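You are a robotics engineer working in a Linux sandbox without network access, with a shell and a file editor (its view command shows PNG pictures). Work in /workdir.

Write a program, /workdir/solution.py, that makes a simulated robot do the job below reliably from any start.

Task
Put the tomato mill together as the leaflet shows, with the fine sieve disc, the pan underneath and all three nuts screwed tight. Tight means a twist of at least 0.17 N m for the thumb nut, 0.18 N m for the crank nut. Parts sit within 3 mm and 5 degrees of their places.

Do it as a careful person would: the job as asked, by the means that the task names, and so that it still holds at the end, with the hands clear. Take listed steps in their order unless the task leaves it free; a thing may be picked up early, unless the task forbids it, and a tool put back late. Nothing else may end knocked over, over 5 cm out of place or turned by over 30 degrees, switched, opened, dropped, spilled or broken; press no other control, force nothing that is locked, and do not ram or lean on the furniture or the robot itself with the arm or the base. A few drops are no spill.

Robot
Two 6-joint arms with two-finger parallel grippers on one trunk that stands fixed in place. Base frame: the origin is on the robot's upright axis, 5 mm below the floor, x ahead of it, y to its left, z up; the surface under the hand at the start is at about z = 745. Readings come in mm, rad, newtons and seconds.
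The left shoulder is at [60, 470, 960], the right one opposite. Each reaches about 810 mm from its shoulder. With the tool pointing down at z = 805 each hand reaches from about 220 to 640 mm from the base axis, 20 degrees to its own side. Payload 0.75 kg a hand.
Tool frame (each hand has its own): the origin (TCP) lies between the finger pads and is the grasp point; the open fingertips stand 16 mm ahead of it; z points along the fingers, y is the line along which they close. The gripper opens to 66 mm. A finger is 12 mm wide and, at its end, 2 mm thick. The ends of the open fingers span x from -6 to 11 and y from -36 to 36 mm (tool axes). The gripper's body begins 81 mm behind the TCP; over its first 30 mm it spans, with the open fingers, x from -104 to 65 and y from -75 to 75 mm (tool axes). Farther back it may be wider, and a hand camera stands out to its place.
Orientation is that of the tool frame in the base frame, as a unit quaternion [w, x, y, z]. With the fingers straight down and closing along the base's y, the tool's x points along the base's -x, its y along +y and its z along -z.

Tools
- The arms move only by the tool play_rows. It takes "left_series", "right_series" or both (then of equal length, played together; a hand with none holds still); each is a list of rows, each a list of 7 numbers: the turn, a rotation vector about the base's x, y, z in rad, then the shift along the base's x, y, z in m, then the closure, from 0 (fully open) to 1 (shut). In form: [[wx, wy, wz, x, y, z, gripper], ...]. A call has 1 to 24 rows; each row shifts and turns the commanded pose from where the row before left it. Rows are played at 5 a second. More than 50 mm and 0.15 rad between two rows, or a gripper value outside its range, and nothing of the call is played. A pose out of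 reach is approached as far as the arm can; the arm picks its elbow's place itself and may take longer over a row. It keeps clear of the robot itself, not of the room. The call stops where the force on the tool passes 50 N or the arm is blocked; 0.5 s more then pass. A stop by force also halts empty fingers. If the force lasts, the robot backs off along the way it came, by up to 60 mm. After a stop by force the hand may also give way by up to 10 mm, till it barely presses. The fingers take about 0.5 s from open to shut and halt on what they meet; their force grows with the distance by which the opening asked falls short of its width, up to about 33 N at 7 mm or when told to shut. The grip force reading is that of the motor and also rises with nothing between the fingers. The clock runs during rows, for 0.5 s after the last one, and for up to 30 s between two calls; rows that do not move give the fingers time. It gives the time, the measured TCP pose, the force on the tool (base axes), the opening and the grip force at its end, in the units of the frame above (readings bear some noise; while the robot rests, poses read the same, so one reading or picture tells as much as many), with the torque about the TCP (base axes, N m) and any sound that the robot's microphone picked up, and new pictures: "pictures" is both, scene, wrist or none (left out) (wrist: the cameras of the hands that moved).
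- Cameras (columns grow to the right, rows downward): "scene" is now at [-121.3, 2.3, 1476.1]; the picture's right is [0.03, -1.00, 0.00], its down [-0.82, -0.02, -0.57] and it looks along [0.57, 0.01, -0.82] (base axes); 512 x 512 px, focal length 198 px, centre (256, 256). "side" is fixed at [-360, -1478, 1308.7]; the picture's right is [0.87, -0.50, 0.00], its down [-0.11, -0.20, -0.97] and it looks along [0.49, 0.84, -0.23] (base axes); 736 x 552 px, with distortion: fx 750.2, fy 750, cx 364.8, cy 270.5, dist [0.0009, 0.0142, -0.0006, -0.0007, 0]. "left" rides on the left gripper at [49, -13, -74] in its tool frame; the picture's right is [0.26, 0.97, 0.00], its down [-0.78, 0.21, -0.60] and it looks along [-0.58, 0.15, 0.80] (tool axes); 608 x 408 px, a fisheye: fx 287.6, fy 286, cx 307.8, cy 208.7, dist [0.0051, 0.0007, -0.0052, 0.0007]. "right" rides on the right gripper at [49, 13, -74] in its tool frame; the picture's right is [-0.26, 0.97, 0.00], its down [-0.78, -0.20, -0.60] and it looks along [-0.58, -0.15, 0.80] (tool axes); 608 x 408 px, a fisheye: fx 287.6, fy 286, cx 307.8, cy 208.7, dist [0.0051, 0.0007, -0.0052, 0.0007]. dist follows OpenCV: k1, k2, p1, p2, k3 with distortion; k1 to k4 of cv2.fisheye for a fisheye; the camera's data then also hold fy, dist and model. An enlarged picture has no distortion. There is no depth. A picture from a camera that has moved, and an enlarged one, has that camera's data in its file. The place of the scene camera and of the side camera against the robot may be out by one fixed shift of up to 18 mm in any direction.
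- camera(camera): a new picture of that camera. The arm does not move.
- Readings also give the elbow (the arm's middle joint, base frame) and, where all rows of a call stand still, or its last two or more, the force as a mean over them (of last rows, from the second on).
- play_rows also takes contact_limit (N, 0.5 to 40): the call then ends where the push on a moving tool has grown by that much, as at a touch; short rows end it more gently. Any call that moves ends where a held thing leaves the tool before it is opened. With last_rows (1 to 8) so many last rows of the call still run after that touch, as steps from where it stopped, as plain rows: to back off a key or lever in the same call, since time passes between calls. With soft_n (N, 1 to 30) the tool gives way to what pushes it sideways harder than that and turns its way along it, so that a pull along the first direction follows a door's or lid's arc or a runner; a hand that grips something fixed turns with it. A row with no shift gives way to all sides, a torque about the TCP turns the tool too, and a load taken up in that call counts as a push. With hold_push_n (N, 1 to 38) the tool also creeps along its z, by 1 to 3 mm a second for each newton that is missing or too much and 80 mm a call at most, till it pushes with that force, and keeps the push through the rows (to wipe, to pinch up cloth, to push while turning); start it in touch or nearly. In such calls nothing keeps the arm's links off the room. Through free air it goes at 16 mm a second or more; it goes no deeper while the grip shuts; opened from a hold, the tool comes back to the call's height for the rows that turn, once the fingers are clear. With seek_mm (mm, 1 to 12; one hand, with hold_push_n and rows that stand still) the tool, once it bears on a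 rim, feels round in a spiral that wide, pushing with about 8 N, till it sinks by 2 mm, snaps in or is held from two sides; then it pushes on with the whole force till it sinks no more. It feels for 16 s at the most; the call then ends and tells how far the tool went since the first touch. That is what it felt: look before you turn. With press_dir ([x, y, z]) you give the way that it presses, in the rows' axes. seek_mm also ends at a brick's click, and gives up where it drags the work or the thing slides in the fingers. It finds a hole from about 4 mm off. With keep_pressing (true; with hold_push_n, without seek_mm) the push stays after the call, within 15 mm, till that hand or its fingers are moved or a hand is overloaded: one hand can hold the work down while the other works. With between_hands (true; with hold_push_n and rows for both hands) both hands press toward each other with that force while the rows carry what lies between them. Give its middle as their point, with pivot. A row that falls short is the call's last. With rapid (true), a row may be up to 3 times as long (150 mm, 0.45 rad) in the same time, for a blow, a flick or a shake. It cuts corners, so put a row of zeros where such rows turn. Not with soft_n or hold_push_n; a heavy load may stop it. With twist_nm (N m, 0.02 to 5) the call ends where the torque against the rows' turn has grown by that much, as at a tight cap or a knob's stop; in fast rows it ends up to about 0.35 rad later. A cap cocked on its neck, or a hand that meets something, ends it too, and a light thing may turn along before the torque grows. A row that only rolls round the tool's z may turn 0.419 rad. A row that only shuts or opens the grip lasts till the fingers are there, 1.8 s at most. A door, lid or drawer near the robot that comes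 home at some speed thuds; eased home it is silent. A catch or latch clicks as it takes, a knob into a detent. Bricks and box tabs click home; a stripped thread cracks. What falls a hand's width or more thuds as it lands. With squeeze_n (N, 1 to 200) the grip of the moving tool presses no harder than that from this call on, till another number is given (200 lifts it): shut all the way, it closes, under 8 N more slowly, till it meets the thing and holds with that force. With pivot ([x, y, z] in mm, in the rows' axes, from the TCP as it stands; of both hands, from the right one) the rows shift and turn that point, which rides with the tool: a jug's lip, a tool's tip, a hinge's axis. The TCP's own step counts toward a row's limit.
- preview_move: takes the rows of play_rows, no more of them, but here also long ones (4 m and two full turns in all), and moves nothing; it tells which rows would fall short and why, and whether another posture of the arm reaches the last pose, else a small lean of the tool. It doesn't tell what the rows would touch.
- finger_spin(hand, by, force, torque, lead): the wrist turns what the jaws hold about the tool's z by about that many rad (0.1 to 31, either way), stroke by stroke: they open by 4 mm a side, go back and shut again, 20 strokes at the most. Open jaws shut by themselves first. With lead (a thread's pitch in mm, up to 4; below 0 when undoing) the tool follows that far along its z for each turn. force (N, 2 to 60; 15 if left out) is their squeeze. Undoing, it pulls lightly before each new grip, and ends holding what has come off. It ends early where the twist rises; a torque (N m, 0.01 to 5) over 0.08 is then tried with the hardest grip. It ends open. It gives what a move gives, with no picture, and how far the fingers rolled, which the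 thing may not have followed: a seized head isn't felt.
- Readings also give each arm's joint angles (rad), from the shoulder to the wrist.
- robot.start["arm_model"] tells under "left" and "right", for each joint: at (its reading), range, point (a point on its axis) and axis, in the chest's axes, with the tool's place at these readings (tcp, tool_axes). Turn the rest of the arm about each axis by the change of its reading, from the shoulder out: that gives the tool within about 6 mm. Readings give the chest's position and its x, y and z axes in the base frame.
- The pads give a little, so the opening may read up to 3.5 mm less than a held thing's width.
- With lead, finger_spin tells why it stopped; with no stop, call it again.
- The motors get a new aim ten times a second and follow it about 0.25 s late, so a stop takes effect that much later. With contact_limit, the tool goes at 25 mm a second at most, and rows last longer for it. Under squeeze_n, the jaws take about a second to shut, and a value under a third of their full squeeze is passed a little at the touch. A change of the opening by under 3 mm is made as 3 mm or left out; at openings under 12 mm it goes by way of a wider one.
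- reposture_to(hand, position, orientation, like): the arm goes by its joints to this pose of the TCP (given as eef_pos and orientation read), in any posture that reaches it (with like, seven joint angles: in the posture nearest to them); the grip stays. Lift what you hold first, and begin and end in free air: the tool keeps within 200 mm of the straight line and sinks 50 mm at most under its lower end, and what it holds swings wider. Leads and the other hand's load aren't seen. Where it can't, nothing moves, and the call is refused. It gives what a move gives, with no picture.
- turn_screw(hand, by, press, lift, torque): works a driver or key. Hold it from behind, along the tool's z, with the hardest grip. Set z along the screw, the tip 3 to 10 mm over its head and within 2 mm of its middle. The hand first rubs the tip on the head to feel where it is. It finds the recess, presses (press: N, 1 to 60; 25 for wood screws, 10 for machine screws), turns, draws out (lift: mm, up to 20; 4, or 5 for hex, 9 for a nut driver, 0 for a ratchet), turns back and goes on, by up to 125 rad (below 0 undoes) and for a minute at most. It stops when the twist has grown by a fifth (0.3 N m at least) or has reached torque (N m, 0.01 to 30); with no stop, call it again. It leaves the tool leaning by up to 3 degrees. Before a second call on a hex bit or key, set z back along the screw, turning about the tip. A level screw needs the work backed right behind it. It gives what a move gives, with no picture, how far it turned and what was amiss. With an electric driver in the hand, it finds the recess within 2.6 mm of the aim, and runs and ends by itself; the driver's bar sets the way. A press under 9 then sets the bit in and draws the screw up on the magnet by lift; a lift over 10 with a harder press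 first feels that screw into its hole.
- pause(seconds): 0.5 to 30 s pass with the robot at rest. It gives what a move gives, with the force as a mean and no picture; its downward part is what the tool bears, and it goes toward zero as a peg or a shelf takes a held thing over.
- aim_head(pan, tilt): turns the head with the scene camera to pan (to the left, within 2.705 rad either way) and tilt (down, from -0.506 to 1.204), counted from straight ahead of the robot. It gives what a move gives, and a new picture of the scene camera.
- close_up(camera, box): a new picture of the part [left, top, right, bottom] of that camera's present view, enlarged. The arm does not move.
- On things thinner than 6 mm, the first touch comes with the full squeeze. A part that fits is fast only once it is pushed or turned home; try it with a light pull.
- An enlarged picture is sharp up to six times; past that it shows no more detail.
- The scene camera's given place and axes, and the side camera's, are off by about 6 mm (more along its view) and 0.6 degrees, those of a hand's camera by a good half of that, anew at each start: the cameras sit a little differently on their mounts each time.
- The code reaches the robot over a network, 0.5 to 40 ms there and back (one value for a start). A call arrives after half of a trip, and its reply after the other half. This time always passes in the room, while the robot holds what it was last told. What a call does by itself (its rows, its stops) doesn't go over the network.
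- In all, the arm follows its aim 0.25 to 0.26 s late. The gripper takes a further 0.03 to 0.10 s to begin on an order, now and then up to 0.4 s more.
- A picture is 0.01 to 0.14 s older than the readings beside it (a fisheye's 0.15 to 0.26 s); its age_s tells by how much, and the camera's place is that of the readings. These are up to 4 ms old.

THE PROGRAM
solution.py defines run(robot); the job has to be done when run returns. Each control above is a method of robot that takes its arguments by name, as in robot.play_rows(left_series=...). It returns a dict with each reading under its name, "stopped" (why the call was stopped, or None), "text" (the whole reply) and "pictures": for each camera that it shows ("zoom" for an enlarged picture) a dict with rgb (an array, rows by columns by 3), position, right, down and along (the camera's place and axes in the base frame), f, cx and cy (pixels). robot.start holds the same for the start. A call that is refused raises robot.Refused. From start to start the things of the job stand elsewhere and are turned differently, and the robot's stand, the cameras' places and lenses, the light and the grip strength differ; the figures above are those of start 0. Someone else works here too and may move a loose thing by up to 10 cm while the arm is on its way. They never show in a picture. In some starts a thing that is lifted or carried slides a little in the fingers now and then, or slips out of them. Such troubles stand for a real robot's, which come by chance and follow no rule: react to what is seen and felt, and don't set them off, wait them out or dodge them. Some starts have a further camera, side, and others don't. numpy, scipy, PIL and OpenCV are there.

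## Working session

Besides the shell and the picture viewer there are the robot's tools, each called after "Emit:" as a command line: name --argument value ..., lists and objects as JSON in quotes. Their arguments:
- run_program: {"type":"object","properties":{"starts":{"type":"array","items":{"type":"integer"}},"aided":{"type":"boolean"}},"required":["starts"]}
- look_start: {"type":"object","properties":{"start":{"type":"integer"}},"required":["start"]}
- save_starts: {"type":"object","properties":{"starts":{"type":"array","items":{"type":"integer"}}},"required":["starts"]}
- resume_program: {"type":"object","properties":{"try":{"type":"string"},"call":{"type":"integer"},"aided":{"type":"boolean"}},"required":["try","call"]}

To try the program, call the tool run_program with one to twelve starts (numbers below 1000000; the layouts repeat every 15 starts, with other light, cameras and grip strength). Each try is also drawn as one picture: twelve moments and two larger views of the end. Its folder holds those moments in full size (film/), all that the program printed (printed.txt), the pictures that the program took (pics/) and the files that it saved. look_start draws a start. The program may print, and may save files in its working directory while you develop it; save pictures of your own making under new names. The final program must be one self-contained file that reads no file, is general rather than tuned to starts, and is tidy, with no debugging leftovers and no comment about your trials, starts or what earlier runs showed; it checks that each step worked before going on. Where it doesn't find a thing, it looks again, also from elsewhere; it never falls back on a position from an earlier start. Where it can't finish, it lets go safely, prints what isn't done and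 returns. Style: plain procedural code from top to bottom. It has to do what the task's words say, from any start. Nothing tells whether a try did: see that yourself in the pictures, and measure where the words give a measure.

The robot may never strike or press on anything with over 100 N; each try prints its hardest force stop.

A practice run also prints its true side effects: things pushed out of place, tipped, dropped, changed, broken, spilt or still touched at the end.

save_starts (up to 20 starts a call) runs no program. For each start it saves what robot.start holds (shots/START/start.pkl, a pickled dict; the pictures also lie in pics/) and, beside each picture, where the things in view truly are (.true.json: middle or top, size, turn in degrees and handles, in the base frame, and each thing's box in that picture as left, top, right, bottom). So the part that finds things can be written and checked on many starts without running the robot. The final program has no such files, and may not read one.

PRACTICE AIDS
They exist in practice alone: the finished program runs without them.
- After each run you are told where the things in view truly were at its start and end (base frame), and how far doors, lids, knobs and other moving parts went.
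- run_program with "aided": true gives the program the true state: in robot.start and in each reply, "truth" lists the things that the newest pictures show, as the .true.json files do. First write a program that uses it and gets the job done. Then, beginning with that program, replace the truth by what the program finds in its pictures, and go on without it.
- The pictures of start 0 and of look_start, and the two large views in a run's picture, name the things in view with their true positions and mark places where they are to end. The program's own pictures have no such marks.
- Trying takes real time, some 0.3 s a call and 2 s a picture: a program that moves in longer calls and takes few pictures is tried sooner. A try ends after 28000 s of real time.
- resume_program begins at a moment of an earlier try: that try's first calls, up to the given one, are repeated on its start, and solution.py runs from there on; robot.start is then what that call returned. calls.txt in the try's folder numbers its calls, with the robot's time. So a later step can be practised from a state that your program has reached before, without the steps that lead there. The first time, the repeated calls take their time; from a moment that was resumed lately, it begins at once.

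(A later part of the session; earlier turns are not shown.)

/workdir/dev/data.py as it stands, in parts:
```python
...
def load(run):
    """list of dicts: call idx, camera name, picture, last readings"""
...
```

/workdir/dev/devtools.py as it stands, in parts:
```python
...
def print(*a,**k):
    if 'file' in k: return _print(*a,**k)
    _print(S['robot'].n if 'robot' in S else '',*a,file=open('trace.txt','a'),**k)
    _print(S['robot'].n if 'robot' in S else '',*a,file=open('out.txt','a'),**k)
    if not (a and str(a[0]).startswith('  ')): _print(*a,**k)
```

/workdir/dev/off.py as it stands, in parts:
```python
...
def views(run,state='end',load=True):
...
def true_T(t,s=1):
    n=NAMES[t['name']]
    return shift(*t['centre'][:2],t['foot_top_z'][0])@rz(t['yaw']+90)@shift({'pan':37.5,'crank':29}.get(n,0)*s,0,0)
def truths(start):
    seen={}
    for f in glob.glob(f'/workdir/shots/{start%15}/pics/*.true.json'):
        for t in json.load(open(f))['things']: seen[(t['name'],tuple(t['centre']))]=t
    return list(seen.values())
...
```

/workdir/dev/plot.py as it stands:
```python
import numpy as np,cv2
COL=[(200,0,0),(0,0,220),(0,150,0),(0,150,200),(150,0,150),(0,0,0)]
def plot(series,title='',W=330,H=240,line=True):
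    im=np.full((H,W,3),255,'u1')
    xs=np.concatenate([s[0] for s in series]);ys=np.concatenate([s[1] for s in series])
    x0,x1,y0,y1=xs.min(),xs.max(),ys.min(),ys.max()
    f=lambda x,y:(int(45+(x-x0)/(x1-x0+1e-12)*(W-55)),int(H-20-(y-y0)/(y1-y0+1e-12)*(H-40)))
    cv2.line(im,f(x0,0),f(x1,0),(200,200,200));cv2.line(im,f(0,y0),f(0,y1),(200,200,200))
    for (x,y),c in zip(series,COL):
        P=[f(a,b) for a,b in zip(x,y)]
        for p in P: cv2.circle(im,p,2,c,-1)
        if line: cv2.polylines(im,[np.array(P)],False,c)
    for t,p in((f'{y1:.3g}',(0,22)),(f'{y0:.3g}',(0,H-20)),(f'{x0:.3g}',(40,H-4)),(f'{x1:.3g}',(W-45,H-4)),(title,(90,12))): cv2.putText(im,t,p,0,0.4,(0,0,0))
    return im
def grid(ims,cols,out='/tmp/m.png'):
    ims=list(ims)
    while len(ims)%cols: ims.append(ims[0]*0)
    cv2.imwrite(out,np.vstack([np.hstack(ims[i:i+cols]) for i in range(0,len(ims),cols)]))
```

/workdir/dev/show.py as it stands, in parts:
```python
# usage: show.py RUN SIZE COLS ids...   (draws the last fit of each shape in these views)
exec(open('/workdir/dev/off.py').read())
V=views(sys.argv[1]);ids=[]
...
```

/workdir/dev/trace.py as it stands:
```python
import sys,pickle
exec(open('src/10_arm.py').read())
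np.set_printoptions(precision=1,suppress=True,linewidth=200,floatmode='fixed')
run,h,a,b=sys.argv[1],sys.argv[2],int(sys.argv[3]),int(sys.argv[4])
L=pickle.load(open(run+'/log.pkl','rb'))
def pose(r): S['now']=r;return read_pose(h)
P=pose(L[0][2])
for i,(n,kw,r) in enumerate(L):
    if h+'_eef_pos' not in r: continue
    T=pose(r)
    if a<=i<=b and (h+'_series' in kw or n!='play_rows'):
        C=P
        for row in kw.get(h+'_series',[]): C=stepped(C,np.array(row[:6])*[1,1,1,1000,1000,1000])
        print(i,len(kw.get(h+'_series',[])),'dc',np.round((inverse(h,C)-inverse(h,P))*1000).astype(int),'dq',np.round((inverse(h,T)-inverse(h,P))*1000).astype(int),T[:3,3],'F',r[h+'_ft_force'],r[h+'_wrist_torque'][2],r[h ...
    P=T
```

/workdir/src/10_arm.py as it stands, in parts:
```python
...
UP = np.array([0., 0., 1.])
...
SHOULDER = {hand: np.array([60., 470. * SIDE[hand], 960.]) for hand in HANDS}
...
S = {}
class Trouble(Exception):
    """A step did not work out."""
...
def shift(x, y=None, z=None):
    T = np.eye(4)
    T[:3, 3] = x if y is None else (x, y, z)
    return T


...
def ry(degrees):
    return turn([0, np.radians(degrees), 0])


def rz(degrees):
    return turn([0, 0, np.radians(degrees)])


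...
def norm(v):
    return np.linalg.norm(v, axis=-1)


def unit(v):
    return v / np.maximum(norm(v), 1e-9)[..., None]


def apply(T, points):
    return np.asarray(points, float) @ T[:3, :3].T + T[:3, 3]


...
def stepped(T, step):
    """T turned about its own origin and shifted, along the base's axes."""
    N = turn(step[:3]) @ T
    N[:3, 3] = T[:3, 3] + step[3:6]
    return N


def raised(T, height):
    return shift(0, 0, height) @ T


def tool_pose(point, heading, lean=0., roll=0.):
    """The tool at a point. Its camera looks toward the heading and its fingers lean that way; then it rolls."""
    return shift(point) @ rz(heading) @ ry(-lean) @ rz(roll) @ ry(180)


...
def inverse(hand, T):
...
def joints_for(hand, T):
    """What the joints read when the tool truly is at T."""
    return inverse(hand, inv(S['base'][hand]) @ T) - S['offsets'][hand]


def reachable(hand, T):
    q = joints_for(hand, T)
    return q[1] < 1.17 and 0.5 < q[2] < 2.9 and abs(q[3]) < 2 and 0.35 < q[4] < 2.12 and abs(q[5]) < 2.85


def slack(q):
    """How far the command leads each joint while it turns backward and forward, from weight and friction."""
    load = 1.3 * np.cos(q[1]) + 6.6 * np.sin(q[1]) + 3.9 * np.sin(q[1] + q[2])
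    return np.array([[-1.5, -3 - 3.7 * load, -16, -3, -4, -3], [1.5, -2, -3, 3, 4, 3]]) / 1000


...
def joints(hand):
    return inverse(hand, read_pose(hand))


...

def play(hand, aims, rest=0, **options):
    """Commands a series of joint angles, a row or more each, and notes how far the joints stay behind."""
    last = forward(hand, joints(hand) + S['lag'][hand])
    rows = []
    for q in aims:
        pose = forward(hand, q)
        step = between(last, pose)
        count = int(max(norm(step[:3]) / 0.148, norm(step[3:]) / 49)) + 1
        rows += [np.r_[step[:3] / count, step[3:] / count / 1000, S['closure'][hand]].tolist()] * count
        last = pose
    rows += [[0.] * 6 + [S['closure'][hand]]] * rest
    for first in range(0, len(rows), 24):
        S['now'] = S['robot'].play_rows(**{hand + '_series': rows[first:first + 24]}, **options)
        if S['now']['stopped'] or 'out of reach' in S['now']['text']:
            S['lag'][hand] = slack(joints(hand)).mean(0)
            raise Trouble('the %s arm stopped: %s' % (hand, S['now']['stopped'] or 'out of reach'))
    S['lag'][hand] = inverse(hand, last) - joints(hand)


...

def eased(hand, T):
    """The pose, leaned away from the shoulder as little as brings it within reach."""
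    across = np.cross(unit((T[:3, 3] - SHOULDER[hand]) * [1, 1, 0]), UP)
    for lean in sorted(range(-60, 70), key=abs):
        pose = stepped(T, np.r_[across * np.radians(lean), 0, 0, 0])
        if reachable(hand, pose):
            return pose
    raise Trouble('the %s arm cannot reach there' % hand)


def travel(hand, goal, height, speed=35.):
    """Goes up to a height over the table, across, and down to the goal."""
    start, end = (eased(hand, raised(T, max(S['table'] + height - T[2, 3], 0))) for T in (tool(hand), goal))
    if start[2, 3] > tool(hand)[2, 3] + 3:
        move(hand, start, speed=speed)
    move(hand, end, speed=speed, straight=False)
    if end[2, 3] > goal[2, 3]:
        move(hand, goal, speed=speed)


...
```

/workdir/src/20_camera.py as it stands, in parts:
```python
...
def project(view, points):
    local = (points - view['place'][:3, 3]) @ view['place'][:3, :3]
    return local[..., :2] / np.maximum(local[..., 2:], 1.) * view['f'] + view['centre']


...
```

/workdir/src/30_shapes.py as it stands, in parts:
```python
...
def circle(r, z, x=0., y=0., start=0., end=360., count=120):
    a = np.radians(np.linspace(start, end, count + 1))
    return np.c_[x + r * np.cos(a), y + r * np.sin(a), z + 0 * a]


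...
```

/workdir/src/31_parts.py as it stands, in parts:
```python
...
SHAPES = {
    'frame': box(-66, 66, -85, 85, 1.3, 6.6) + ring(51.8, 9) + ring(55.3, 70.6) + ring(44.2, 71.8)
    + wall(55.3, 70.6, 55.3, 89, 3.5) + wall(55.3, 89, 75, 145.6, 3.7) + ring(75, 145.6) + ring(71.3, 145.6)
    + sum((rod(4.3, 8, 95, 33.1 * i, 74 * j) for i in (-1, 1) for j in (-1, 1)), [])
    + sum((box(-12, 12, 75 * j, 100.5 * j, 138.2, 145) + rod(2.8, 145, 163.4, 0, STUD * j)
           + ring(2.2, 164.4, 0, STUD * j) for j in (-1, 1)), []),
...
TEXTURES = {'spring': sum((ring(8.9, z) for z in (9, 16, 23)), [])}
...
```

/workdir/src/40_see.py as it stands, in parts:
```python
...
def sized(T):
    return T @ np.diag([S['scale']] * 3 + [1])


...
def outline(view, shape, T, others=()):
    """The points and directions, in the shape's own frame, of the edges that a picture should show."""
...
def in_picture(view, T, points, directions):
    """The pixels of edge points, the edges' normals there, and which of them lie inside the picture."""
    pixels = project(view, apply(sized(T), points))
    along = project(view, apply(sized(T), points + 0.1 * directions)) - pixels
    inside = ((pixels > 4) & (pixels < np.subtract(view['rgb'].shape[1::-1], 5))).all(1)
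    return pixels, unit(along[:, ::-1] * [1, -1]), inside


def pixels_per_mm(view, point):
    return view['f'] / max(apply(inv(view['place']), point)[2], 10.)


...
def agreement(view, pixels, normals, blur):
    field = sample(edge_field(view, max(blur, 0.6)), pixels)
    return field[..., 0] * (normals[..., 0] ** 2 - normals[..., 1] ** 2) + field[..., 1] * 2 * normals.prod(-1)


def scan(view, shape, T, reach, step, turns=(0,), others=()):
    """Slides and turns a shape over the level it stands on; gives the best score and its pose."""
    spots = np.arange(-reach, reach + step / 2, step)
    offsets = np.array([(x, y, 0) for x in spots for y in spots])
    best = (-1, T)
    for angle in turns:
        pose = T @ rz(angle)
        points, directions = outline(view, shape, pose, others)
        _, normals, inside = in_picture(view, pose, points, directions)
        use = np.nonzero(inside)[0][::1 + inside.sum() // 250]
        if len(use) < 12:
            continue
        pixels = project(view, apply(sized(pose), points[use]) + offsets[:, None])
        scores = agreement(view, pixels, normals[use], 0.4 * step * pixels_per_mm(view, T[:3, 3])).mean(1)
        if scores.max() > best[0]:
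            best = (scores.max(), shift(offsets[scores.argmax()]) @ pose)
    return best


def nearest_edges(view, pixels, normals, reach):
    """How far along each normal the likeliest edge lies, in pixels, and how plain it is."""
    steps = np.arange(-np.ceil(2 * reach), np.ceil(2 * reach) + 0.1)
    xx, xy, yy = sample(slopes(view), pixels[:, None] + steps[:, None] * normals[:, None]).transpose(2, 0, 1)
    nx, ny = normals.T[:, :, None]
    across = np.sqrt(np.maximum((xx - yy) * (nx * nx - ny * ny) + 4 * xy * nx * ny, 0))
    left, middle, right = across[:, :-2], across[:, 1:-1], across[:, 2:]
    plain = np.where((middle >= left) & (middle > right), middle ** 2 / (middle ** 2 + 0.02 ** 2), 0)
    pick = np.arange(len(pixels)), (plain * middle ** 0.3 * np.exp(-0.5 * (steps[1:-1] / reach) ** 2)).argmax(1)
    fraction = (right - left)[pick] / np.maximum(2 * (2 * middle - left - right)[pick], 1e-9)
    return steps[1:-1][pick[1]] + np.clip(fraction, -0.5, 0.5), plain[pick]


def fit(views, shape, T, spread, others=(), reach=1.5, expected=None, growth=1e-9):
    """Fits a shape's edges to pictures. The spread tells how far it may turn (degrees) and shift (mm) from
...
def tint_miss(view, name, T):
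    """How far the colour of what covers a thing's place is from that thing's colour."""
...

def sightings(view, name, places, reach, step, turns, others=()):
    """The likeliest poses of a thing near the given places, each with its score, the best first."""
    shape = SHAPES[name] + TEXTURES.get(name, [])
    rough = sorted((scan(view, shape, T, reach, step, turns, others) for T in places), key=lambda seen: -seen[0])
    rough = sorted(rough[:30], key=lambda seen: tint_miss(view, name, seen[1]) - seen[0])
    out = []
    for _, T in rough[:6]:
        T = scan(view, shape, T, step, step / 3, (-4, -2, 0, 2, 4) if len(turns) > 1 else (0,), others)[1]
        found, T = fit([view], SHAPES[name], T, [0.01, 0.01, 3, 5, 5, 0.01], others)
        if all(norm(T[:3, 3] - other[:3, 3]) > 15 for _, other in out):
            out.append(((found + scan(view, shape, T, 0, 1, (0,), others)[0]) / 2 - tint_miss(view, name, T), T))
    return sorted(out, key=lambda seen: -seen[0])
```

Emit:
run_program --starts '[0,2,7]' --aided true

```text
start 0: the program ran to its end; ended at 344 s after 284 calls; force stops 0; side effects: none; picture: runs/023_start0/film.png
truly, at the start (base frame, mm): mill frame middle [499.0, 21.0, 828.0], turned -89.0 degrees; catch pan middle [554.0, 367.0, 778.0], turned -89.0 degrees; fine sieve disc middle [475.0, 216.0, 765.0], turned -89.0 degrees; paddle rotor middle [616.0, -200.0, 809.0], turned -99.0 degrees; coil spring middle [619.0, -335.0, 771.0], turned -99.0 degrees; cross bar middle [510.0, -236.0, 768.0], turned -99.0 degrees; crank middle [578.0, -290.0, 774.0], turned -99.0 degrees; thumb nut middle [460.0, -156.0, 761.0], turned -99.0 degrees; thumb nut middle [449.0, -222.0, 761.0], turned -99.0 degrees; crank nut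 middle [438.0, -292.0, 763.0], turned -99.0 degrees; crank board middle [542.0, -241.0, 758.0], turned -99.0 degrees
truly, at the end (base frame, mm): mill frame middle [499.0, 21.0, 828.0], turned -89.0 degrees; catch pan middle [554.0, 358.0, 778.0], turned -89.0 degrees; fine sieve disc middle [475.0, 216.0, 765.0], turned -89.0 degrees; paddle rotor middle [616.0, -200.0, 809.0], turned -99.0 degrees; coil spring middle [619.0, -335.0, 771.0], turned -99.0 degrees; cross bar middle [510.0, -236.0, 768.0], turned -99.0 degrees; crank middle [578.0, -290.0, 774.0], turned -99.0 degrees; thumb nut middle [460.0, -156.0, 761.0], turned -99.0 degrees; thumb nut middle [449.0, -222.0, 761.0], turned -99.0 degrees; crank nut middle [438.0, -292.0, 763.0], turned -99.0 degrees; checked towel middle [517.0, -588.0, 767.0], its own corners [[489.0, -580.0, 746.0], [610.0, -531.0, 746.0], [622.0, -621.0, 746.0], [375.0, -690.0, 746.0]], 23% lying open; pan board middle [541.0, 292.0, 750.0], turned -89.0 degrees
calib 140 [0.232 0.017] 744.7018957407645
-97 21 15 (12, [754.0, 834.0]) (33, [755.0, 890.0]) (37, [752.0, 895.0]) 29.2
-97 12 15 (1, [781.0, 827.0]) (1, [829.0, 877.0]) (1, [830.0, 877.0]) 31.9
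-80 21 15 (0, [781.0, 826.0]) (1, [827.0, 873.0]) (1, [830.0, 875.0]) 30.5
-80 12 15 (0, [782.0, 827.0]) (1, [830.0, 876.0]) (1, [830.0, 877.0]) 33.6
-68 12 15 (0, [783.0, 828.0]) (0, [831.0, 876.0]) (1, [831.0, 877.0]) 32.9
-97 21 15 (1, [778.0, 827.0]) (2, [826.0, 876.0]) (3, [825.0, 878.0]) 29.9
-80 26 15 (0, [782.0, 827.0]) (0, [830.0, 876.0]) (0, [832.0, 878.0]) 33.0
real 359 cpu 52

start 2: the program ran to its end; ended at 342 s after 273 calls; force stops 0; side effects: none; picture: runs/023_start2/film.png
truly, at the start (base frame, mm): mill frame middle [585.0, 72.0, 816.0], turned -92.0 degrees; catch pan middle [546.0, 431.0, 766.0], turned -86.0 degrees; fine sieve disc middle [469.0, 276.0, 753.0], turned -86.0 degrees; paddle rotor middle [627.0, -131.0, 798.0], turned -81.0 degrees; coil spring middle [672.0, -258.0, 760.0], turned -81.0 degrees; cross bar middle [538.0, -198.0, 757.0], turned -81.0 degrees; crank middle [619.0, -228.0, 763.0], turned -81.0 degrees; thumb nut middle [466.0, -138.0, 750.0], turned -81.0 degrees; thumb nut middle [476.0, -204.0, 750.0], turned -81.0 degrees; crank nut middle [488.0, -274.0, 752.0], turned -81.0 degrees; crank board middle [571.0, -193.0, 747.0], turned -81.0 degrees; pan board middle [535.0, 355.0, 739.0], turned -86.0 degrees; coarse sieve disc middle [613.0, 285.0, 755.0], turned -86.0 degrees; checked towel middle [558.0, -524.0, 756.0], its own corners [[529.0, -518.0, 735.0], [648.0, -462.0, 735.0], [664.0, -551.0, 735.0], [421.0, -633.0, 735.0]], 23% lying open
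truly, at the end (base frame, mm): mill frame middle [585.0, 72.0, 816.0], turned -92.0 degrees; catch pan middle [548.0, 433.0, 766.0], turned -83.0 degrees; fine sieve disc middle [469.0, 276.0, 753.0], turned -86.0 degrees; paddle rotor middle [627.0, -131.0, 798.0], turned -81.0 degrees; coil spring middle [672.0, -258.0, 760.0], turned -81.0 degrees; cross bar middle [538.0, -198.0, 757.0], turned -81.0 degrees; crank middle [619.0, -228.0, 763.0], turned -81.0 degrees; thumb nut middle [466.0, -138.0, 750.0], turned -81.0 degrees; thumb nut middle [476.0, -204.0, 750.0], turned -81.0 degrees; crank nut middle [488.0, -274.0, 752.0], turned -81.0 degrees; checked towel middle [558.0, -524.0, 756.0], its own corners [[529.0, -518.0, 735.0], [648.0, -462.0, 735.0], [664.0, -551.0, 735.0], [421.0, -633.0, 735.0]], 23% lying open; pan board middle [535.0, 356.0, 739.0], turned -86.0 degrees
calib 125 [-0.001  0.094] 734.1401340355002
-97 21 15 (11, [743.0, 820.0]) (33, [741.0, 876.0]) (36, [740.0, 881.0]) 29.8
-97 12 15 (12, [743.0, 824.0]) (37, [741.0, 883.0]) (38, [740.0, 886.0]) 30.0
-80 21 15 (12, [743.0, 822.0]) (15, [783.0, 872.0]) (16, [784.0, 877.0]) 30.0
-80 12 15 (13, [742.0, 827.0]) (44, [740.0, 897.0]) (47, [738.0, 902.0]) 31.8
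-68 12 15 (15, [742.0, 831.0]) (54, [738.0, 912.0]) (57, [737.0, 916.0]) 31.0
-97 21 15 (11, [743.0, 819.0]) (20, [767.0, 871.0]) (21, [768.0, 873.0]) 30.0
-80 26 15 (0, [770.0, 814.0]) (0, [818.0, 863.0]) (0, [819.0, 864.0]) 30.7
real 368 cpu 53

start 7: the program ran to its end; ended at 148 s after 127 calls; force stops 0; side effects: none; picture: runs/023_start7/film.png
truly, at the start (base frame, mm): mill frame middle [491.0, 132.0, 821.0], turned -80.0 degrees; catch pan middle [461.0, 503.0, 770.0], turned -77.0 degrees; fine sieve disc middle [414.0, 330.0, 757.0], turned -77.0 degrees; paddle rotor middle [634.0, -29.0, 802.0], turned -77.0 degrees; coil spring middle [686.0, -153.0, 765.0], turned -77.0 degrees; cross bar middle [548.0, -102.0, 761.0], turned -77.0 degrees; crank middle [631.0, -127.0, 767.0], turned -77.0 degrees; thumb nut middle [473.0, -46.0, 755.0], turned -77.0 degrees; thumb nut middle [487.0, -111.0, 755.0], turned -77.0 degrees; crank nut middle [503.0, -180.0, 756.0], turned -77.0 degrees; pan board middle [465.0, 423.0, 743.0], turned -77.0 degrees; coarse sieve disc middle [552.0, 361.0, 759.0], turned -77.0 degrees
truly, at the end (base frame, mm): mill frame middle [491.0, 132.0, 821.0], turned -80.0 degrees; catch pan middle [461.0, 503.0, 770.0], turned -77.0 degrees; fine sieve disc middle [414.0, 330.0, 757.0], turned -77.0 degrees; paddle rotor middle [634.0, -29.0, 802.0], turned -77.0 degrees; coil spring middle [686.0, -153.0, 765.0], turned -77.0 degrees; cross bar middle [548.0, -102.0, 761.0], turned -77.0 degrees; crank middle [631.0, -127.0, 767.0], turned -77.0 degrees; thumb nut middle [473.0, -46.0, 755.0], turned -77.0 degrees; thumb nut middle [487.0, -111.0, 755.0], turned -77.0 degrees; crank nut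 middle [503.0, -180.0, 756.0], turned -77.0 degrees; pan board middle [465.0, 423.0, 743.0], turned -77.0 degrees; coarse sieve disc middle [552.0, 361.0, 759.0], turned -77.0 degrees; checked towel middle [626.0, -442.0, 761.0], its own corners [[597.0, -441.0, 740.0], [705.0, -367.0, 740.0], [735.0, -453.0, 740.0], [509.0, -572.0, 740.0]], 23% lying open
calib 129 [-0.191  0.133] 738.7113488233726
-97 21 the pan is out of reach
-97 12 the pan is out of reach
-80 21 the pan is out of reach
-80 12 the pan is out of reach
-68 12 the pan is out of reach
-97 21 the pan is out of reach
-80 26 the pan is out of reach
real 181 cpu 51
```

```bash
cd /workdir
python3 - <<'P'
exec(open('/workdir/dev/off.py').read())
t=truths(0);print([x for x in t if x['name']=='crank board'][0]);print([x for x in t if x['name']=='pan board'][0])
ims=[]
for s in range(15):
    im=np.full((330,480,3),255,'u1')
    px=lambda p:(int(240-p[1]*.45),int(400-p[0]*.45))
    cv2.line(im,px((180,600)),px((180,-600)),(0,0,0))
    for x in truths(s):
        T=shift(*x['centre'])@rz(x.get('yaw',0));sz=np.array(x['size'][:2])/2
        P=apply(T,[(a*sz[0],b*sz[1],0) for a,b in((1,1),(1,-1),(-1,-1),(-1,1))])
        cv2.polylines(im,[np.array([px(p) for p in P])],1,(0,0,255) if 'mill' in x['name'] else (0,0,0))
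        if 'mill frame' in x['name']:
            M=T@rz(90);y0=(M@shift((300-M[0,3])/M[0,0],0,0))[1,3];cv2.circle(im,px((290,y0)),int(110*.45),(255,0,0))
    cv2.circle(im,px((280,-35)),int(110*.45),(0,160,0))
    cv2.putText(im,'%d y0=%d'%(s,y0),(5,15),0,.5,(0,0,0));ims.append(im)
ims.append(ims[0]*0)
cv2.imwrite('/tmp/m.png',np.vstack([np.hstack(ims[i:i+4]) for i in range(0,16,4)]))
P
```

```text
{'name': 'crank board', 'centre': [542.0, -241.0, 758.0], 'size': [237.0, 256.0, 27.0], 'yaw': -99.0, 'tilt': 0, 'foot_top_z': [745.0, 772.0], 'box': [72, 100, 183, 264]}Traceback (most recent call last):
  File "<stdin>", line 2, in <module>
IndexError: list index out of range
```

View /tmp/m.png

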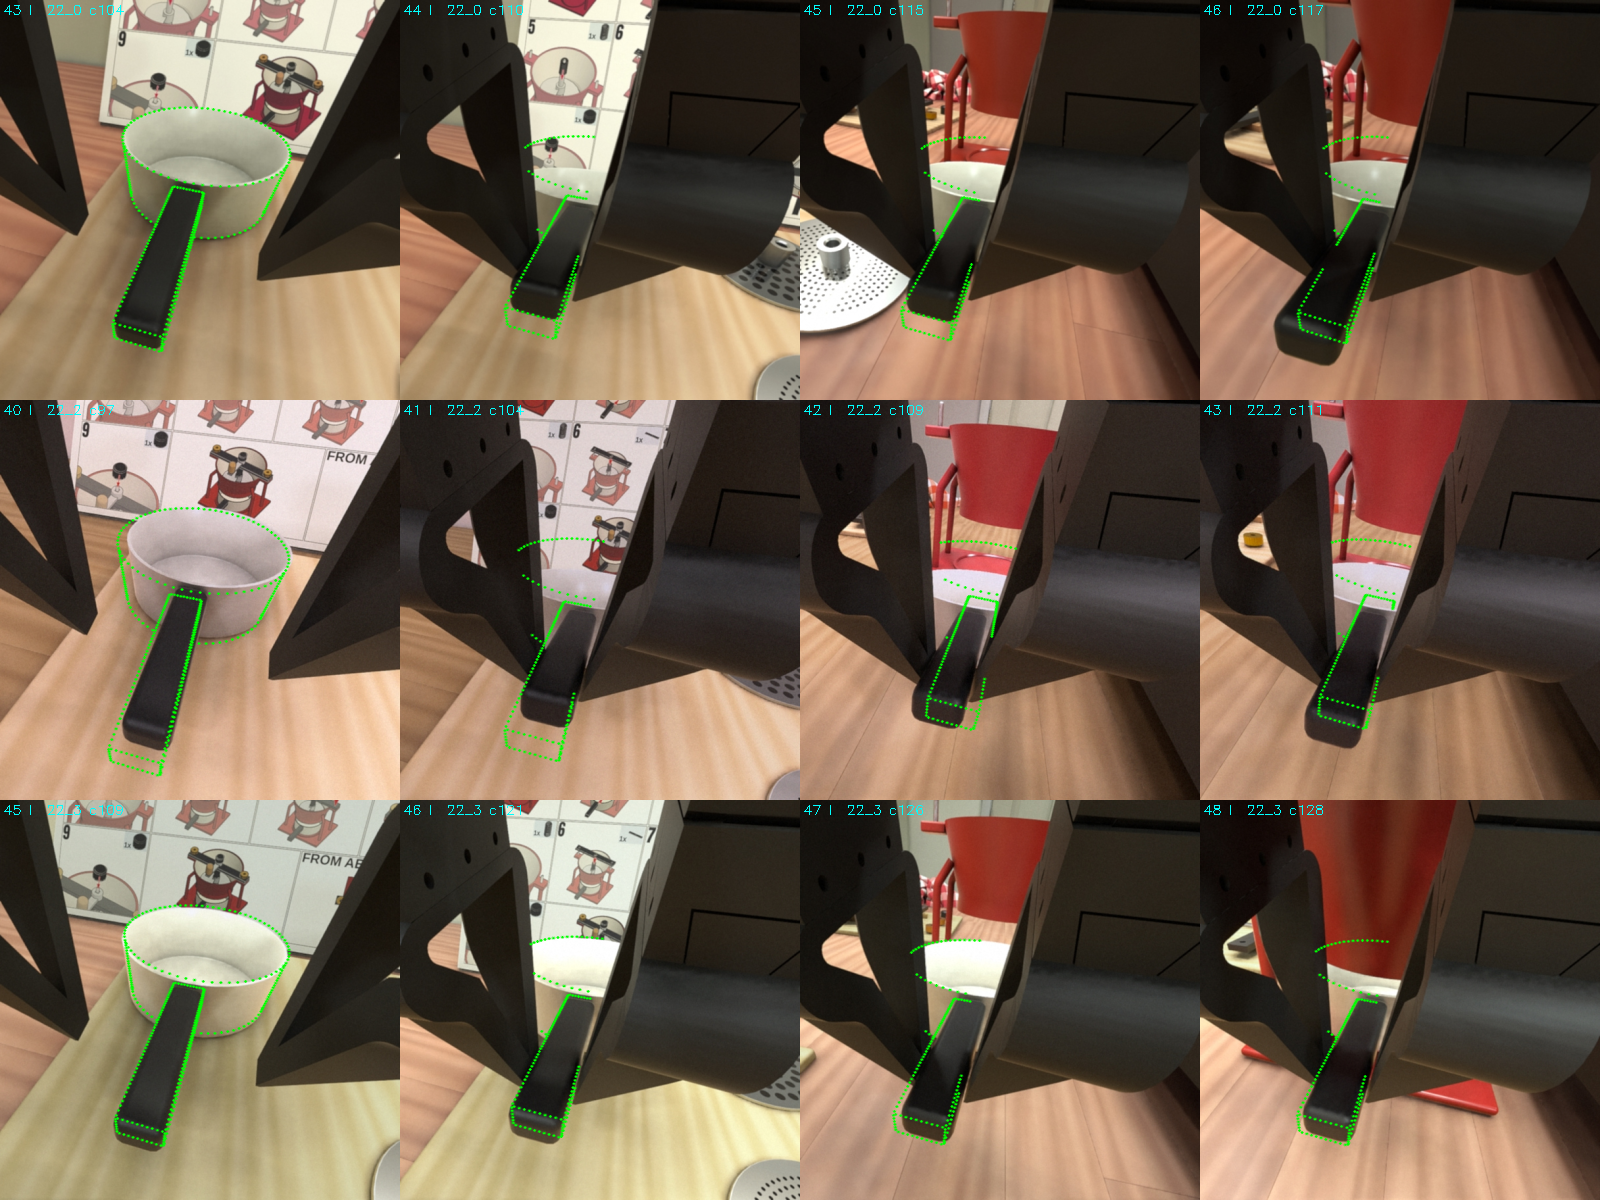

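```bash
cd /workdir && cat > dev/lay.py <<'P'
exec(open('/workdir/dev/off.py').read())
ims=[]
for s in range(15):
    im=np.full((280,400,3),255,'u1')
    px=lambda p:(int(200-p[1]*.38),int(330-p[0]*.38))
    cv2.line(im,px((180,600)),px((180,-600)),(0,0,0))
    for x in truths(s):
        if 'size' not in x: continue
        T=shift(*x['centre'])@rz(x.get('yaw',0));sz=np.array(x['size'][:2])/2
        P=apply(T,[(a*sz[0],b*sz[1],0) for a,b in((1,1),(1,-1),(-1,-1),(-1,1))])
        cv2.polylines(im,[np.array([px(p) for p in P])],1,(0,0,255) if 'mill' in x['name'] else (0,0,0))
        if 'mill frame' in x['name']:
            M=T@rz(90);y0=(M@shift((300-M[0,3])/M[0,0],0,0))[1,3];cv2.circle(im,px((290,y0)),int(110*.38),(255,0,0))
    cv2.circle(im,px((280,-35)),int(110*.38),(0,160,0))
    cv2.putText(im,'%d y0=%d'%(s,y0),(5,15),0,.5,(0,0,0));ims.append(im)
ims.append(ims[0]*0)
cv2.imwrite('/tmp/m.png',np.vstack([np.hstack(ims[i:i+4]) for i in range(0,16,4)]))
P
python3 dev/lay.py
```

```text
(no output)
```

View /tmp/m.png

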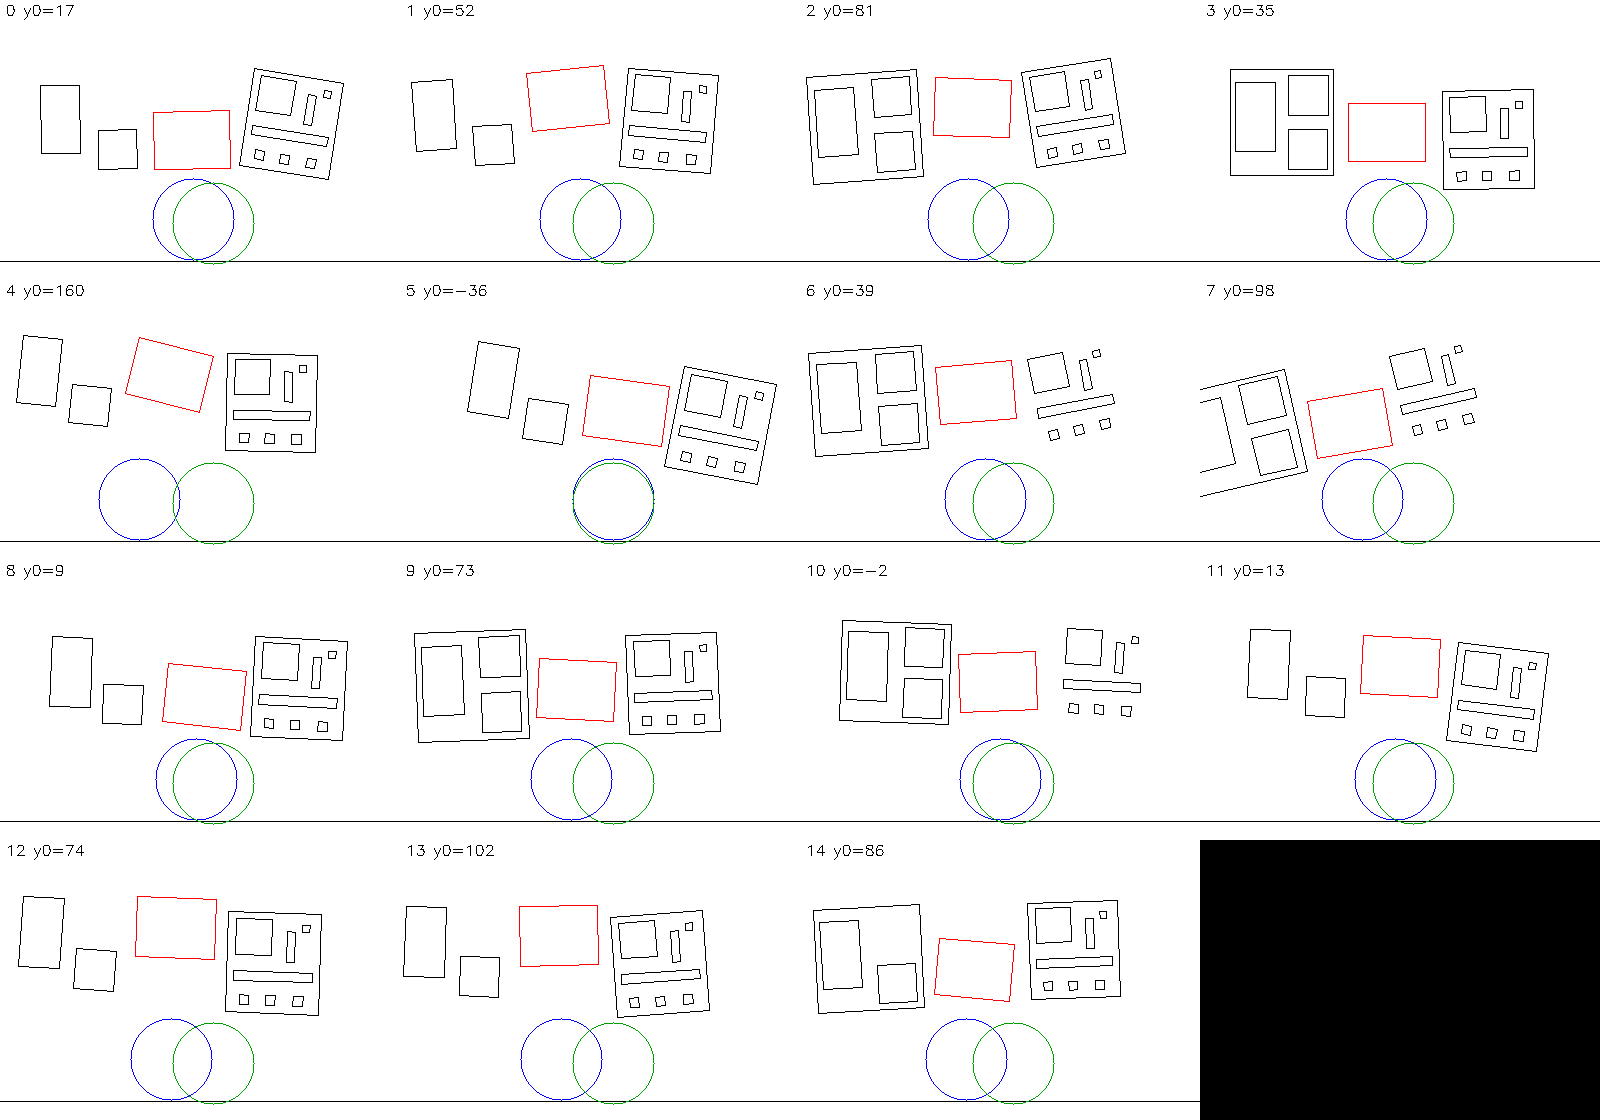

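View /workdir/runs/022_start3/film.png

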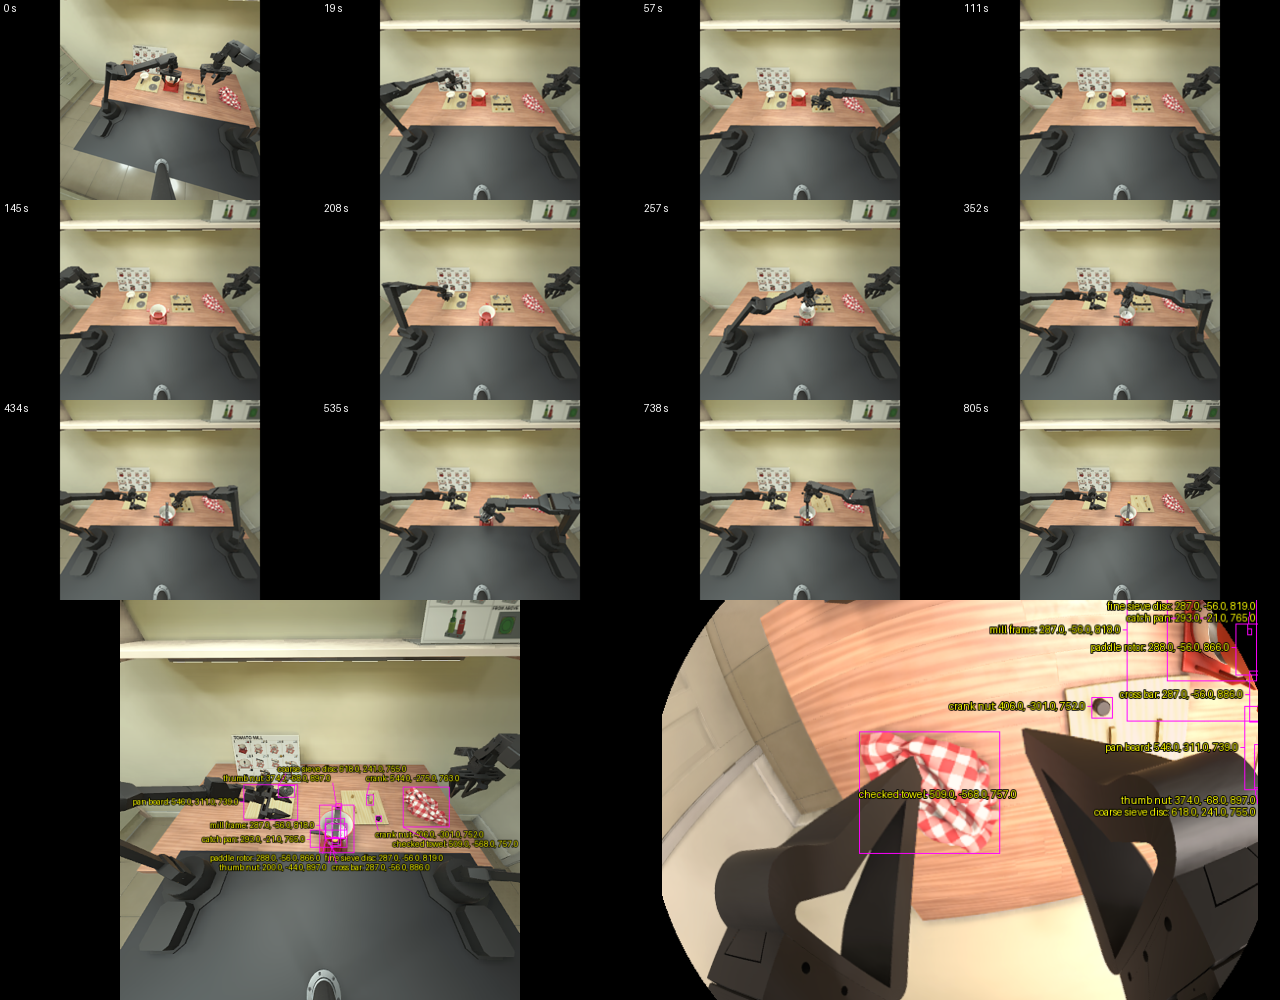

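```bash
cd /workdir && python3 - <<'P'
exec(open('/workdir/dev/off.py').read())
V=views('22_3',load=False)
M=shift(285,-35,735)@rz(-92)
for lean in (15,25,35,45):
    g=tool_pose([-112,0,38],0,lean)
    print(lean,[joints_for('left',M@shift(x,0,z)@shift(-48,0,0)@ry(-p)@shift(48,0,0)@g)[2:].round(2).tolist() for x,z,p in((-140,0,0),(-140,0,9.5),(-70,0,9.5),(0,9,0))])
def wg(a,r,h,lean,roll): return rz(a)@tool_pose([r,0,h],180,lean,roll)
print('stage',joints_for('left',M@shift(-140,0,0)@wg(155,51.3,36,7,90)))
for s in range(15):
    t={x['name']:x for x in truths(s)}
    P=true_T(t['catch pan']);F=true_T(t['mill frame']);F2=F@shift((290-F[0,3])/F[0,0],0,0)
    r=wg(165,73.9,146.6,22,-90);e=tool_pose([0,-88,147],90)
    print(s,'pan',joints_for('left',raised(P,50)@wg(155,51.3,36,7,90))[2:],'rim',joints_for('left',F@r)[2:],joints_for('left',F2@r)[2:],'ear',joints_for('right',F2@e)[2:])
P
```

```text
15 [[2.25, -0.53, 0.44, 1.33], [2.33, -1.12, 0.41, 2.0], [2.17, -0.98, 0.39, 1.68], [1.83, -0.3, 0.59, 0.83]]
25 [[2.33, -1.07, 0.43, 1.93], [2.38, -1.53, 0.54, 2.48], [2.24, -1.54, 0.47, 2.29], [1.95, -0.71, 0.44, 1.25]]
35 [[2.38, -1.48, 0.54, 2.42], [2.41, -1.72, 0.72, 2.77], [2.29, -1.84, 0.64, 2.66], [2.04, -1.31, 0.42, 1.89]]
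45 [[2.41, -1.7, 0.72, 2.72], [2.41, -1.79, 0.92, 2.95], [2.31, -1.97, 0.86, 2.86], [2.12, -1.79, 0.55, 2.4]]
stage [-0.83  0.51  1.89 -0.2   0.71 -0.26]
0 pan [ 1.51 -0.07  0.96 -1.31] rim [1.26 0.27 0.99 0.72] [1.71 0.41 0.95 0.2 ] ear [ 1.52 -0.01  1.16 -0.55]
1 pan [ 1.49 -0.08  0.98 -1.21] rim [1.01 0.21 1.07 0.89] [1.8  0.42 0.95 0.1 ] ear [ 1.33 -0.01  1.24 -0.62]
2 pan [ 1.6  -0.08  0.9  -1.22] rim [1.17 0.18 0.94 1.01] [2.02 0.45 0.79 0.22] ear [ 1.22 -0.01  1.27 -0.43]
3 pan [ 1.49 -0.07  0.95 -1.25] rim [1.28 0.26 0.94 0.78] [1.81 0.43 0.88 0.19] ear [ 1.46 -0.01  1.17 -0.51]
4 pan [ 1.05 -0.09  1.18 -1.05] rim [1.08 0.03 0.96 1.4 ] [2.38 0.39 0.61 0.59] ear [ 0.53 -0.01  1.59 -0.13]
5 pan [ 1.06 -0.07  1.16 -1.27] rim [0.62 0.19 1.23 0.94] [1.57 0.37 0.93 0.38] ear [ 1.78 -0.01  1.05 -0.43]
6 pan [ 1.53 -0.08  0.94 -1.24] rim [1.12 0.24 1.01 0.81] [1.77 0.43 0.94 0.11] ear [ 1.42 -0.01  1.19 -0.61]
7 pan [ 1.98 -0.09  0.75 -1.18] rim [1.68 0.34 0.83 0.57] [1.96 0.45 0.91 0.01] ear [ 1.05 -0.01  1.35 -0.66]
8 pan [ 1.38 -0.07  1.   -1.3 ] rim [1.13 0.22 0.99 0.87] [1.77 0.41 0.86 0.31] ear [ 1.59 -0.01  1.11 -0.41]
9 pan [ 1.57 -0.08  0.93 -1.22] rim [1.39 0.22 0.87 0.9 ] [2.   0.44 0.8  0.25] ear [ 1.26 -0.01  1.25 -0.41]
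10 pan [ 1.29 -0.07  1.05 -1.28] rim [0.95 0.24 1.11 0.79] [1.61 0.4  0.99 0.18] ear [ 1.61 -0.01  1.12 -0.59]
11 pan [ 1.26 -0.07  1.07 -1.28] rim [0.66 0.18 1.21 0.99] [1.74 0.4  0.91 0.27] ear [ 1.56 -0.01  1.14 -0.47]
12 pan [ 1.08 -0.09  1.18 -1.1 ] rim [0.76 0.14 1.15 1.11] [1.98 0.43 0.84 0.25] ear [ 1.24 -0.01  1.28 -0.43]
13 pan [ 1.26 -0.1   1.09 -1.05] rim [1.13 0.16 0.98 1.05] [2.06 0.44 0.83 0.19] ear [ 1.05 -0.01  1.36 -0.47]
14 pan [ 1.49 -0.08  0.95 -1.23] rim [1.43 0.21 0.84 0.95] [2.07 0.44 0.75 0.28] ear [ 1.19 -0.01  1.28 -0.36]
```

```bash
cd /workdir && cp -r src /tmp/src_v22 && python3 - <<'P'
import re
def sub(f,a,b):
    s=open(f).read();assert a in s,(f,a);open(f,'w').write(s.replace(a,b,1))
def block(f,start,end,new):
    s=open(f).read();i=s.index(start);j=s.index(end,i) if end else len(s);open(f,'w').write(s[:i]+new+s[j:])
block('src/40_see.py','def scan(','def nearest_edges','''def scan(views, shape, poses, reach, step, others=(), axes=np.eye(3)[:2]):
    """Slides a shape from each of the poses along two axes; gives the best score and its pose."""
    spots = np.arange(-reach, reach + step / 2, step)
    offsets = np.array([(a, b) for a in spots for b in spots]) @ axes
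    best = (-1, poses[0])
    for T in poses:
        scores = []
        for view in views:
            points, directions = outline(view, shape, T, others)
            _, normals, inside = in_picture(view, T, points, directions)
            use = np.nonzero(inside)[0][::1 + inside.sum() // 250]
            if len(use) >= 12:
                pixels = project(view, apply(sized(T), points[use]) + offsets[:, None])
                scores.append(agreement(view, pixels, normals[use], 0.4 * step * pixels_per_mm(view, T[:3, 3])))
        if scores:
            scores = np.hstack(scores).mean(1)
            if scores.max() > best[0]:
                best = (scores.max(), shift(offsets[scores.argmax()]) @ T)
    return best


def turned(T, angles):
    return [T @ rz(angle) for angle in angles]


''')
block('src/40_see.py','def sightings(',None,'''def sightings(view, name, places, reach, step, turns):
    """The likeliest poses of a thing near the given places, each with its score, the best first."""
    shape = SHAPES[name] + TEXTURES.get(name, [])
    rough = sorted((scan([view], shape, turned(T, turns), reach, step) for T in places), key=lambda seen: -seen[0])
    rough = sorted(rough[:30], key=lambda seen: tint_miss(view, name, seen[1]) - seen[0])
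    out = []
    for _, T in rough[:6]:
        T = scan([view], shape, turned(T, range(-4, 5, 2) if len(turns) > 1 else [0]), step, step / 3)[1]
        found, T = fit([view], SHAPES[name], T, [0.01, 0.01, 3, 5, 5, 0.01])
        if all(norm(T[:3, 3] - other[:3, 3]) > 15 for _, other in out):
            out.append(((found + scan([view], shape, [T], 0, 1)[0]) / 2 - tint_miss(view, name, T), T))
    return sorted(out, key=lambda seen: -seen[0])


''')
block('src/10_arm.py','def eased(','def travel','''def eased(hand, T, axis=None):
    """The pose, leaned about an axis or away from the shoulder, as little as brings it within reach."""
    axis = np.cross(unit((T[:3, 3] - SHOULDER[hand]) * [1, 1, 0]), UP) if axis is None else axis
    for lean in sorted(range(-70, 70), key=abs):
        pose = stepped(T, np.r_[axis * np.radians(lean), 0, 0, 0])
        if reachable(hand, pose):
            return pose
    raise Trouble('the %s arm cannot reach there' % hand)


''')
sub('src/10_arm.py','''def play(hand, aims''','''def send(hand, rows, **options):
    try:
        S['now'] = S['robot'].play_rows(**{hand + '_series': rows}, **options)
    except S['robot'].Refused as refusal:
        raise Trouble('the %s arm refused to move: %s' % (hand, refusal))
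    return S['now']['stopped'] or 'out of reach' * ('out of reach' in S['now']['text'])


def play(hand, aims''')
block('src/10_arm.py',"        S['now'] = S['robot'].play_rows(**{hand + '_series': rows[first","    S['lag'][hand] = inverse(hand, last)","""        stopped = send(hand, rows[first:first + 24], **options)
        if stopped:
            S['lag'][hand] = slack(joints(hand)).mean(0)
            raise Trouble('the %s arm stopped: %s' % (hand, stopped))
""")
P
grep -h -o "stopped in[^\"]*" runs/02[0-2]*/calls.txt | sed 's/[0-9.]\+/N/g' | sort | uniq -c | sort -rn | head; python3 - <<'P'
import pickle,glob,re,collections
C=collections.Counter()
for f in glob.glob('/workdir/runs/02[0-3]*/log.pkl'):
    for n,kw,r in pickle.load(open(f,'rb')):
        if r.get('stopped'): C[re.sub(r'[0-9.]+','N',r['stopped'])]+=1
for k,v in C.items(): print(v,k)
P
python3 dev/trace.py runs/022_start3 right 529 553 | cut -c1-210
```

```text
4 stopped in row N (right hand): the torque grew by the amount asked; the commanded pose is now the measured one
2 stopped in row N (right hand): the held thing left the tool; the commanded pose is now the measured one
1 stopped in row N (right hand): the force on the tool passed its limit at N N (the readings are from after the stop); the commanded pose is now the measured one
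529 1 dc [-4  0 -3  7  5 -9] dq [ 0  0  0  0  0 -3] [195.5 -39.8 907.6] F [2.8, 7.8, -0.2] -0.01 41.5 
530 1 dc [-3  0 -2  6  5 -5] dq [-1  1 -1  6  6 -6] [194.8 -40.4 907.4] F [0.6, 2.3, -1.6] 0.01 41.5 
531 1 dc [-2  0 -2  2  3  2] dq [-3  0 -1  8  4 -4] [194.7 -41.1 907.4] F [-1.0, -1.5, -2.1] 0.05 41.5 
532 1 dc [ 2  0 -2 -8  1  5] dq [ 0  0 -1 -9  1  5] [196.4 -41.6 907.7] F [0.2, -0.7, -2.5] -0.02 41.5 
533 1 dc [ 2  0 -2  3 -1  1] dq [0 0 0 0 0 0] [196.4 -41.5 907.7] F [-0.4, -0.9, -3.7] -0.03 41.5 
534 1 dc [ 2  0 -2  3  0  1] dq [ 1 -1  2  8 -3  3] [194.7 -41.0 907.5] F [0.3, 1.4, -3.5] 0.04 41.5 
535 1 dc [ 0  0 -2 -6  1  0] dq [ 0  1 -3 -5  3  2] [195.6 -41.1 907.8] F [1.1, 2.6, -3.0] -0.01 41.5 
536 2 dc [0 0 0 0 0 0] dq [ 0  0 -8  0  6 -2] [195.9 -39.7 910.2] F [-0.4, -1.2, 0.0] -0.02 23.5 
537 1 dc [0 5 3 0 0 0] dq [-1 -1  1  2 -2 -1] [195.9 -39.7 910.2] F [2.0, 7.3, 3.5] -0.01 23.5 
538 19 dc [   5   -2    3  -12   -4 5614] dq [ -1   1  -1  -9  -1 813] [198.2 -40.0 910.2] F [0.8, -1.4, -0.2] -0.1 22.8 stopped in row 4 (right hand): the torque grew by the amount asked; the commanded pose is
539 2 dc [0 0 0 0 0 0] dq [ 0  0  0  0  0 -2] [198.2 -40.0 910.2] F [0.6, -0.2, -0.5] -0.04 22.1 
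540 1 dc [ 0  0  0  0  0 10] dq [ 0  0  0  0  0 -2] [198.2 -39.9 910.2] F [0.5, -1.0, 0.1] 0.04 22.1 
541 1 dc [ 0  0  0  0  0 10] dq [0 0 0 0 0 0] [198.2 -40.0 910.2] F [-0.7, -2.4, 0.0] 0.12 22.1 
542 1 dc [ 0  0  0  0  0 10] dq [ 0 -1  1  1 -2  1] [198.2 -39.9 910.2] F [0.8, -3.5, -0.6] 0.15 22.1 
543 1 dc [ 0  0  0  0  0 10] dq [0 0 0 0 0 2] [198.2 -39.9 910.2] F [0.1, -2.4, 0.3] 0.24 22.1 
544 1 dc [ 0  0  0  0  0 10] dq [0 0 0 0 0 6] [198.2 -39.9 910.2] F [0.9, -1.8, 0.1] 0.3 22.1 
545 1 dc [ 0  0  0  0  0 10] dq [0 0 0 0 0 4] [198.2 -39.9 910.2] F [0.6, -2.5, -0.2] 0.26 22.1 
546 1 dc [ 0  0  0  0  0 10] dq [-1  0  0  2  1 10] [198.2 -40.0 910.2] F [-0.1, -5.3, 0.5] 0.32 22.1 
547 1 dc [ 0  0  0  0  0 10] dq [0 0 0 0 0 8] [198.2 -40.0 910.2] F [-1.0, -5.9, -0.8] 0.34 22.1 
548 1 dc [ 0  0  0  0  0 10] dq [0 0 0 0 0 6] [198.2 -40.0 910.2] F [-1.3, -5.8, -0.5] 0.36 22.1 
549 1 dc [ 0  0  0  0  0 10] dq [0 0 0 0 0 8] [198.2 -40.0 910.2] F [-0.7, -5.9, -0.3] 0.35 22.1 
550 1 dc [ 0  0  0  0  0 10] dq [0 0 0 0 0 8] [198.2 -40.1 910.2] F [-0.5, -6.8, -0.2] 0.36 22.1 
551 1 dc [ 0  0  0  0  0 10] dq [ 0  0  0  0  0 14] [198.3 -40.1 910.2] F [1.1, -1.3, -0.4] 0.35 22.1 
552 1 dc [ 0  0  0  0  0 10] dq [0 0 0 0 0 8] [198.3 -40.1 910.2] F [0.3, -1.3, 1.3] 0.37 22.1 
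553 1 dc [ -1  -1   1   1  -1 -57] dq [0 0 0 0 0 0] [198.3 -40.1 910.2] F [-0.2, -1.8, 0.1] -0.1 22.1 
```

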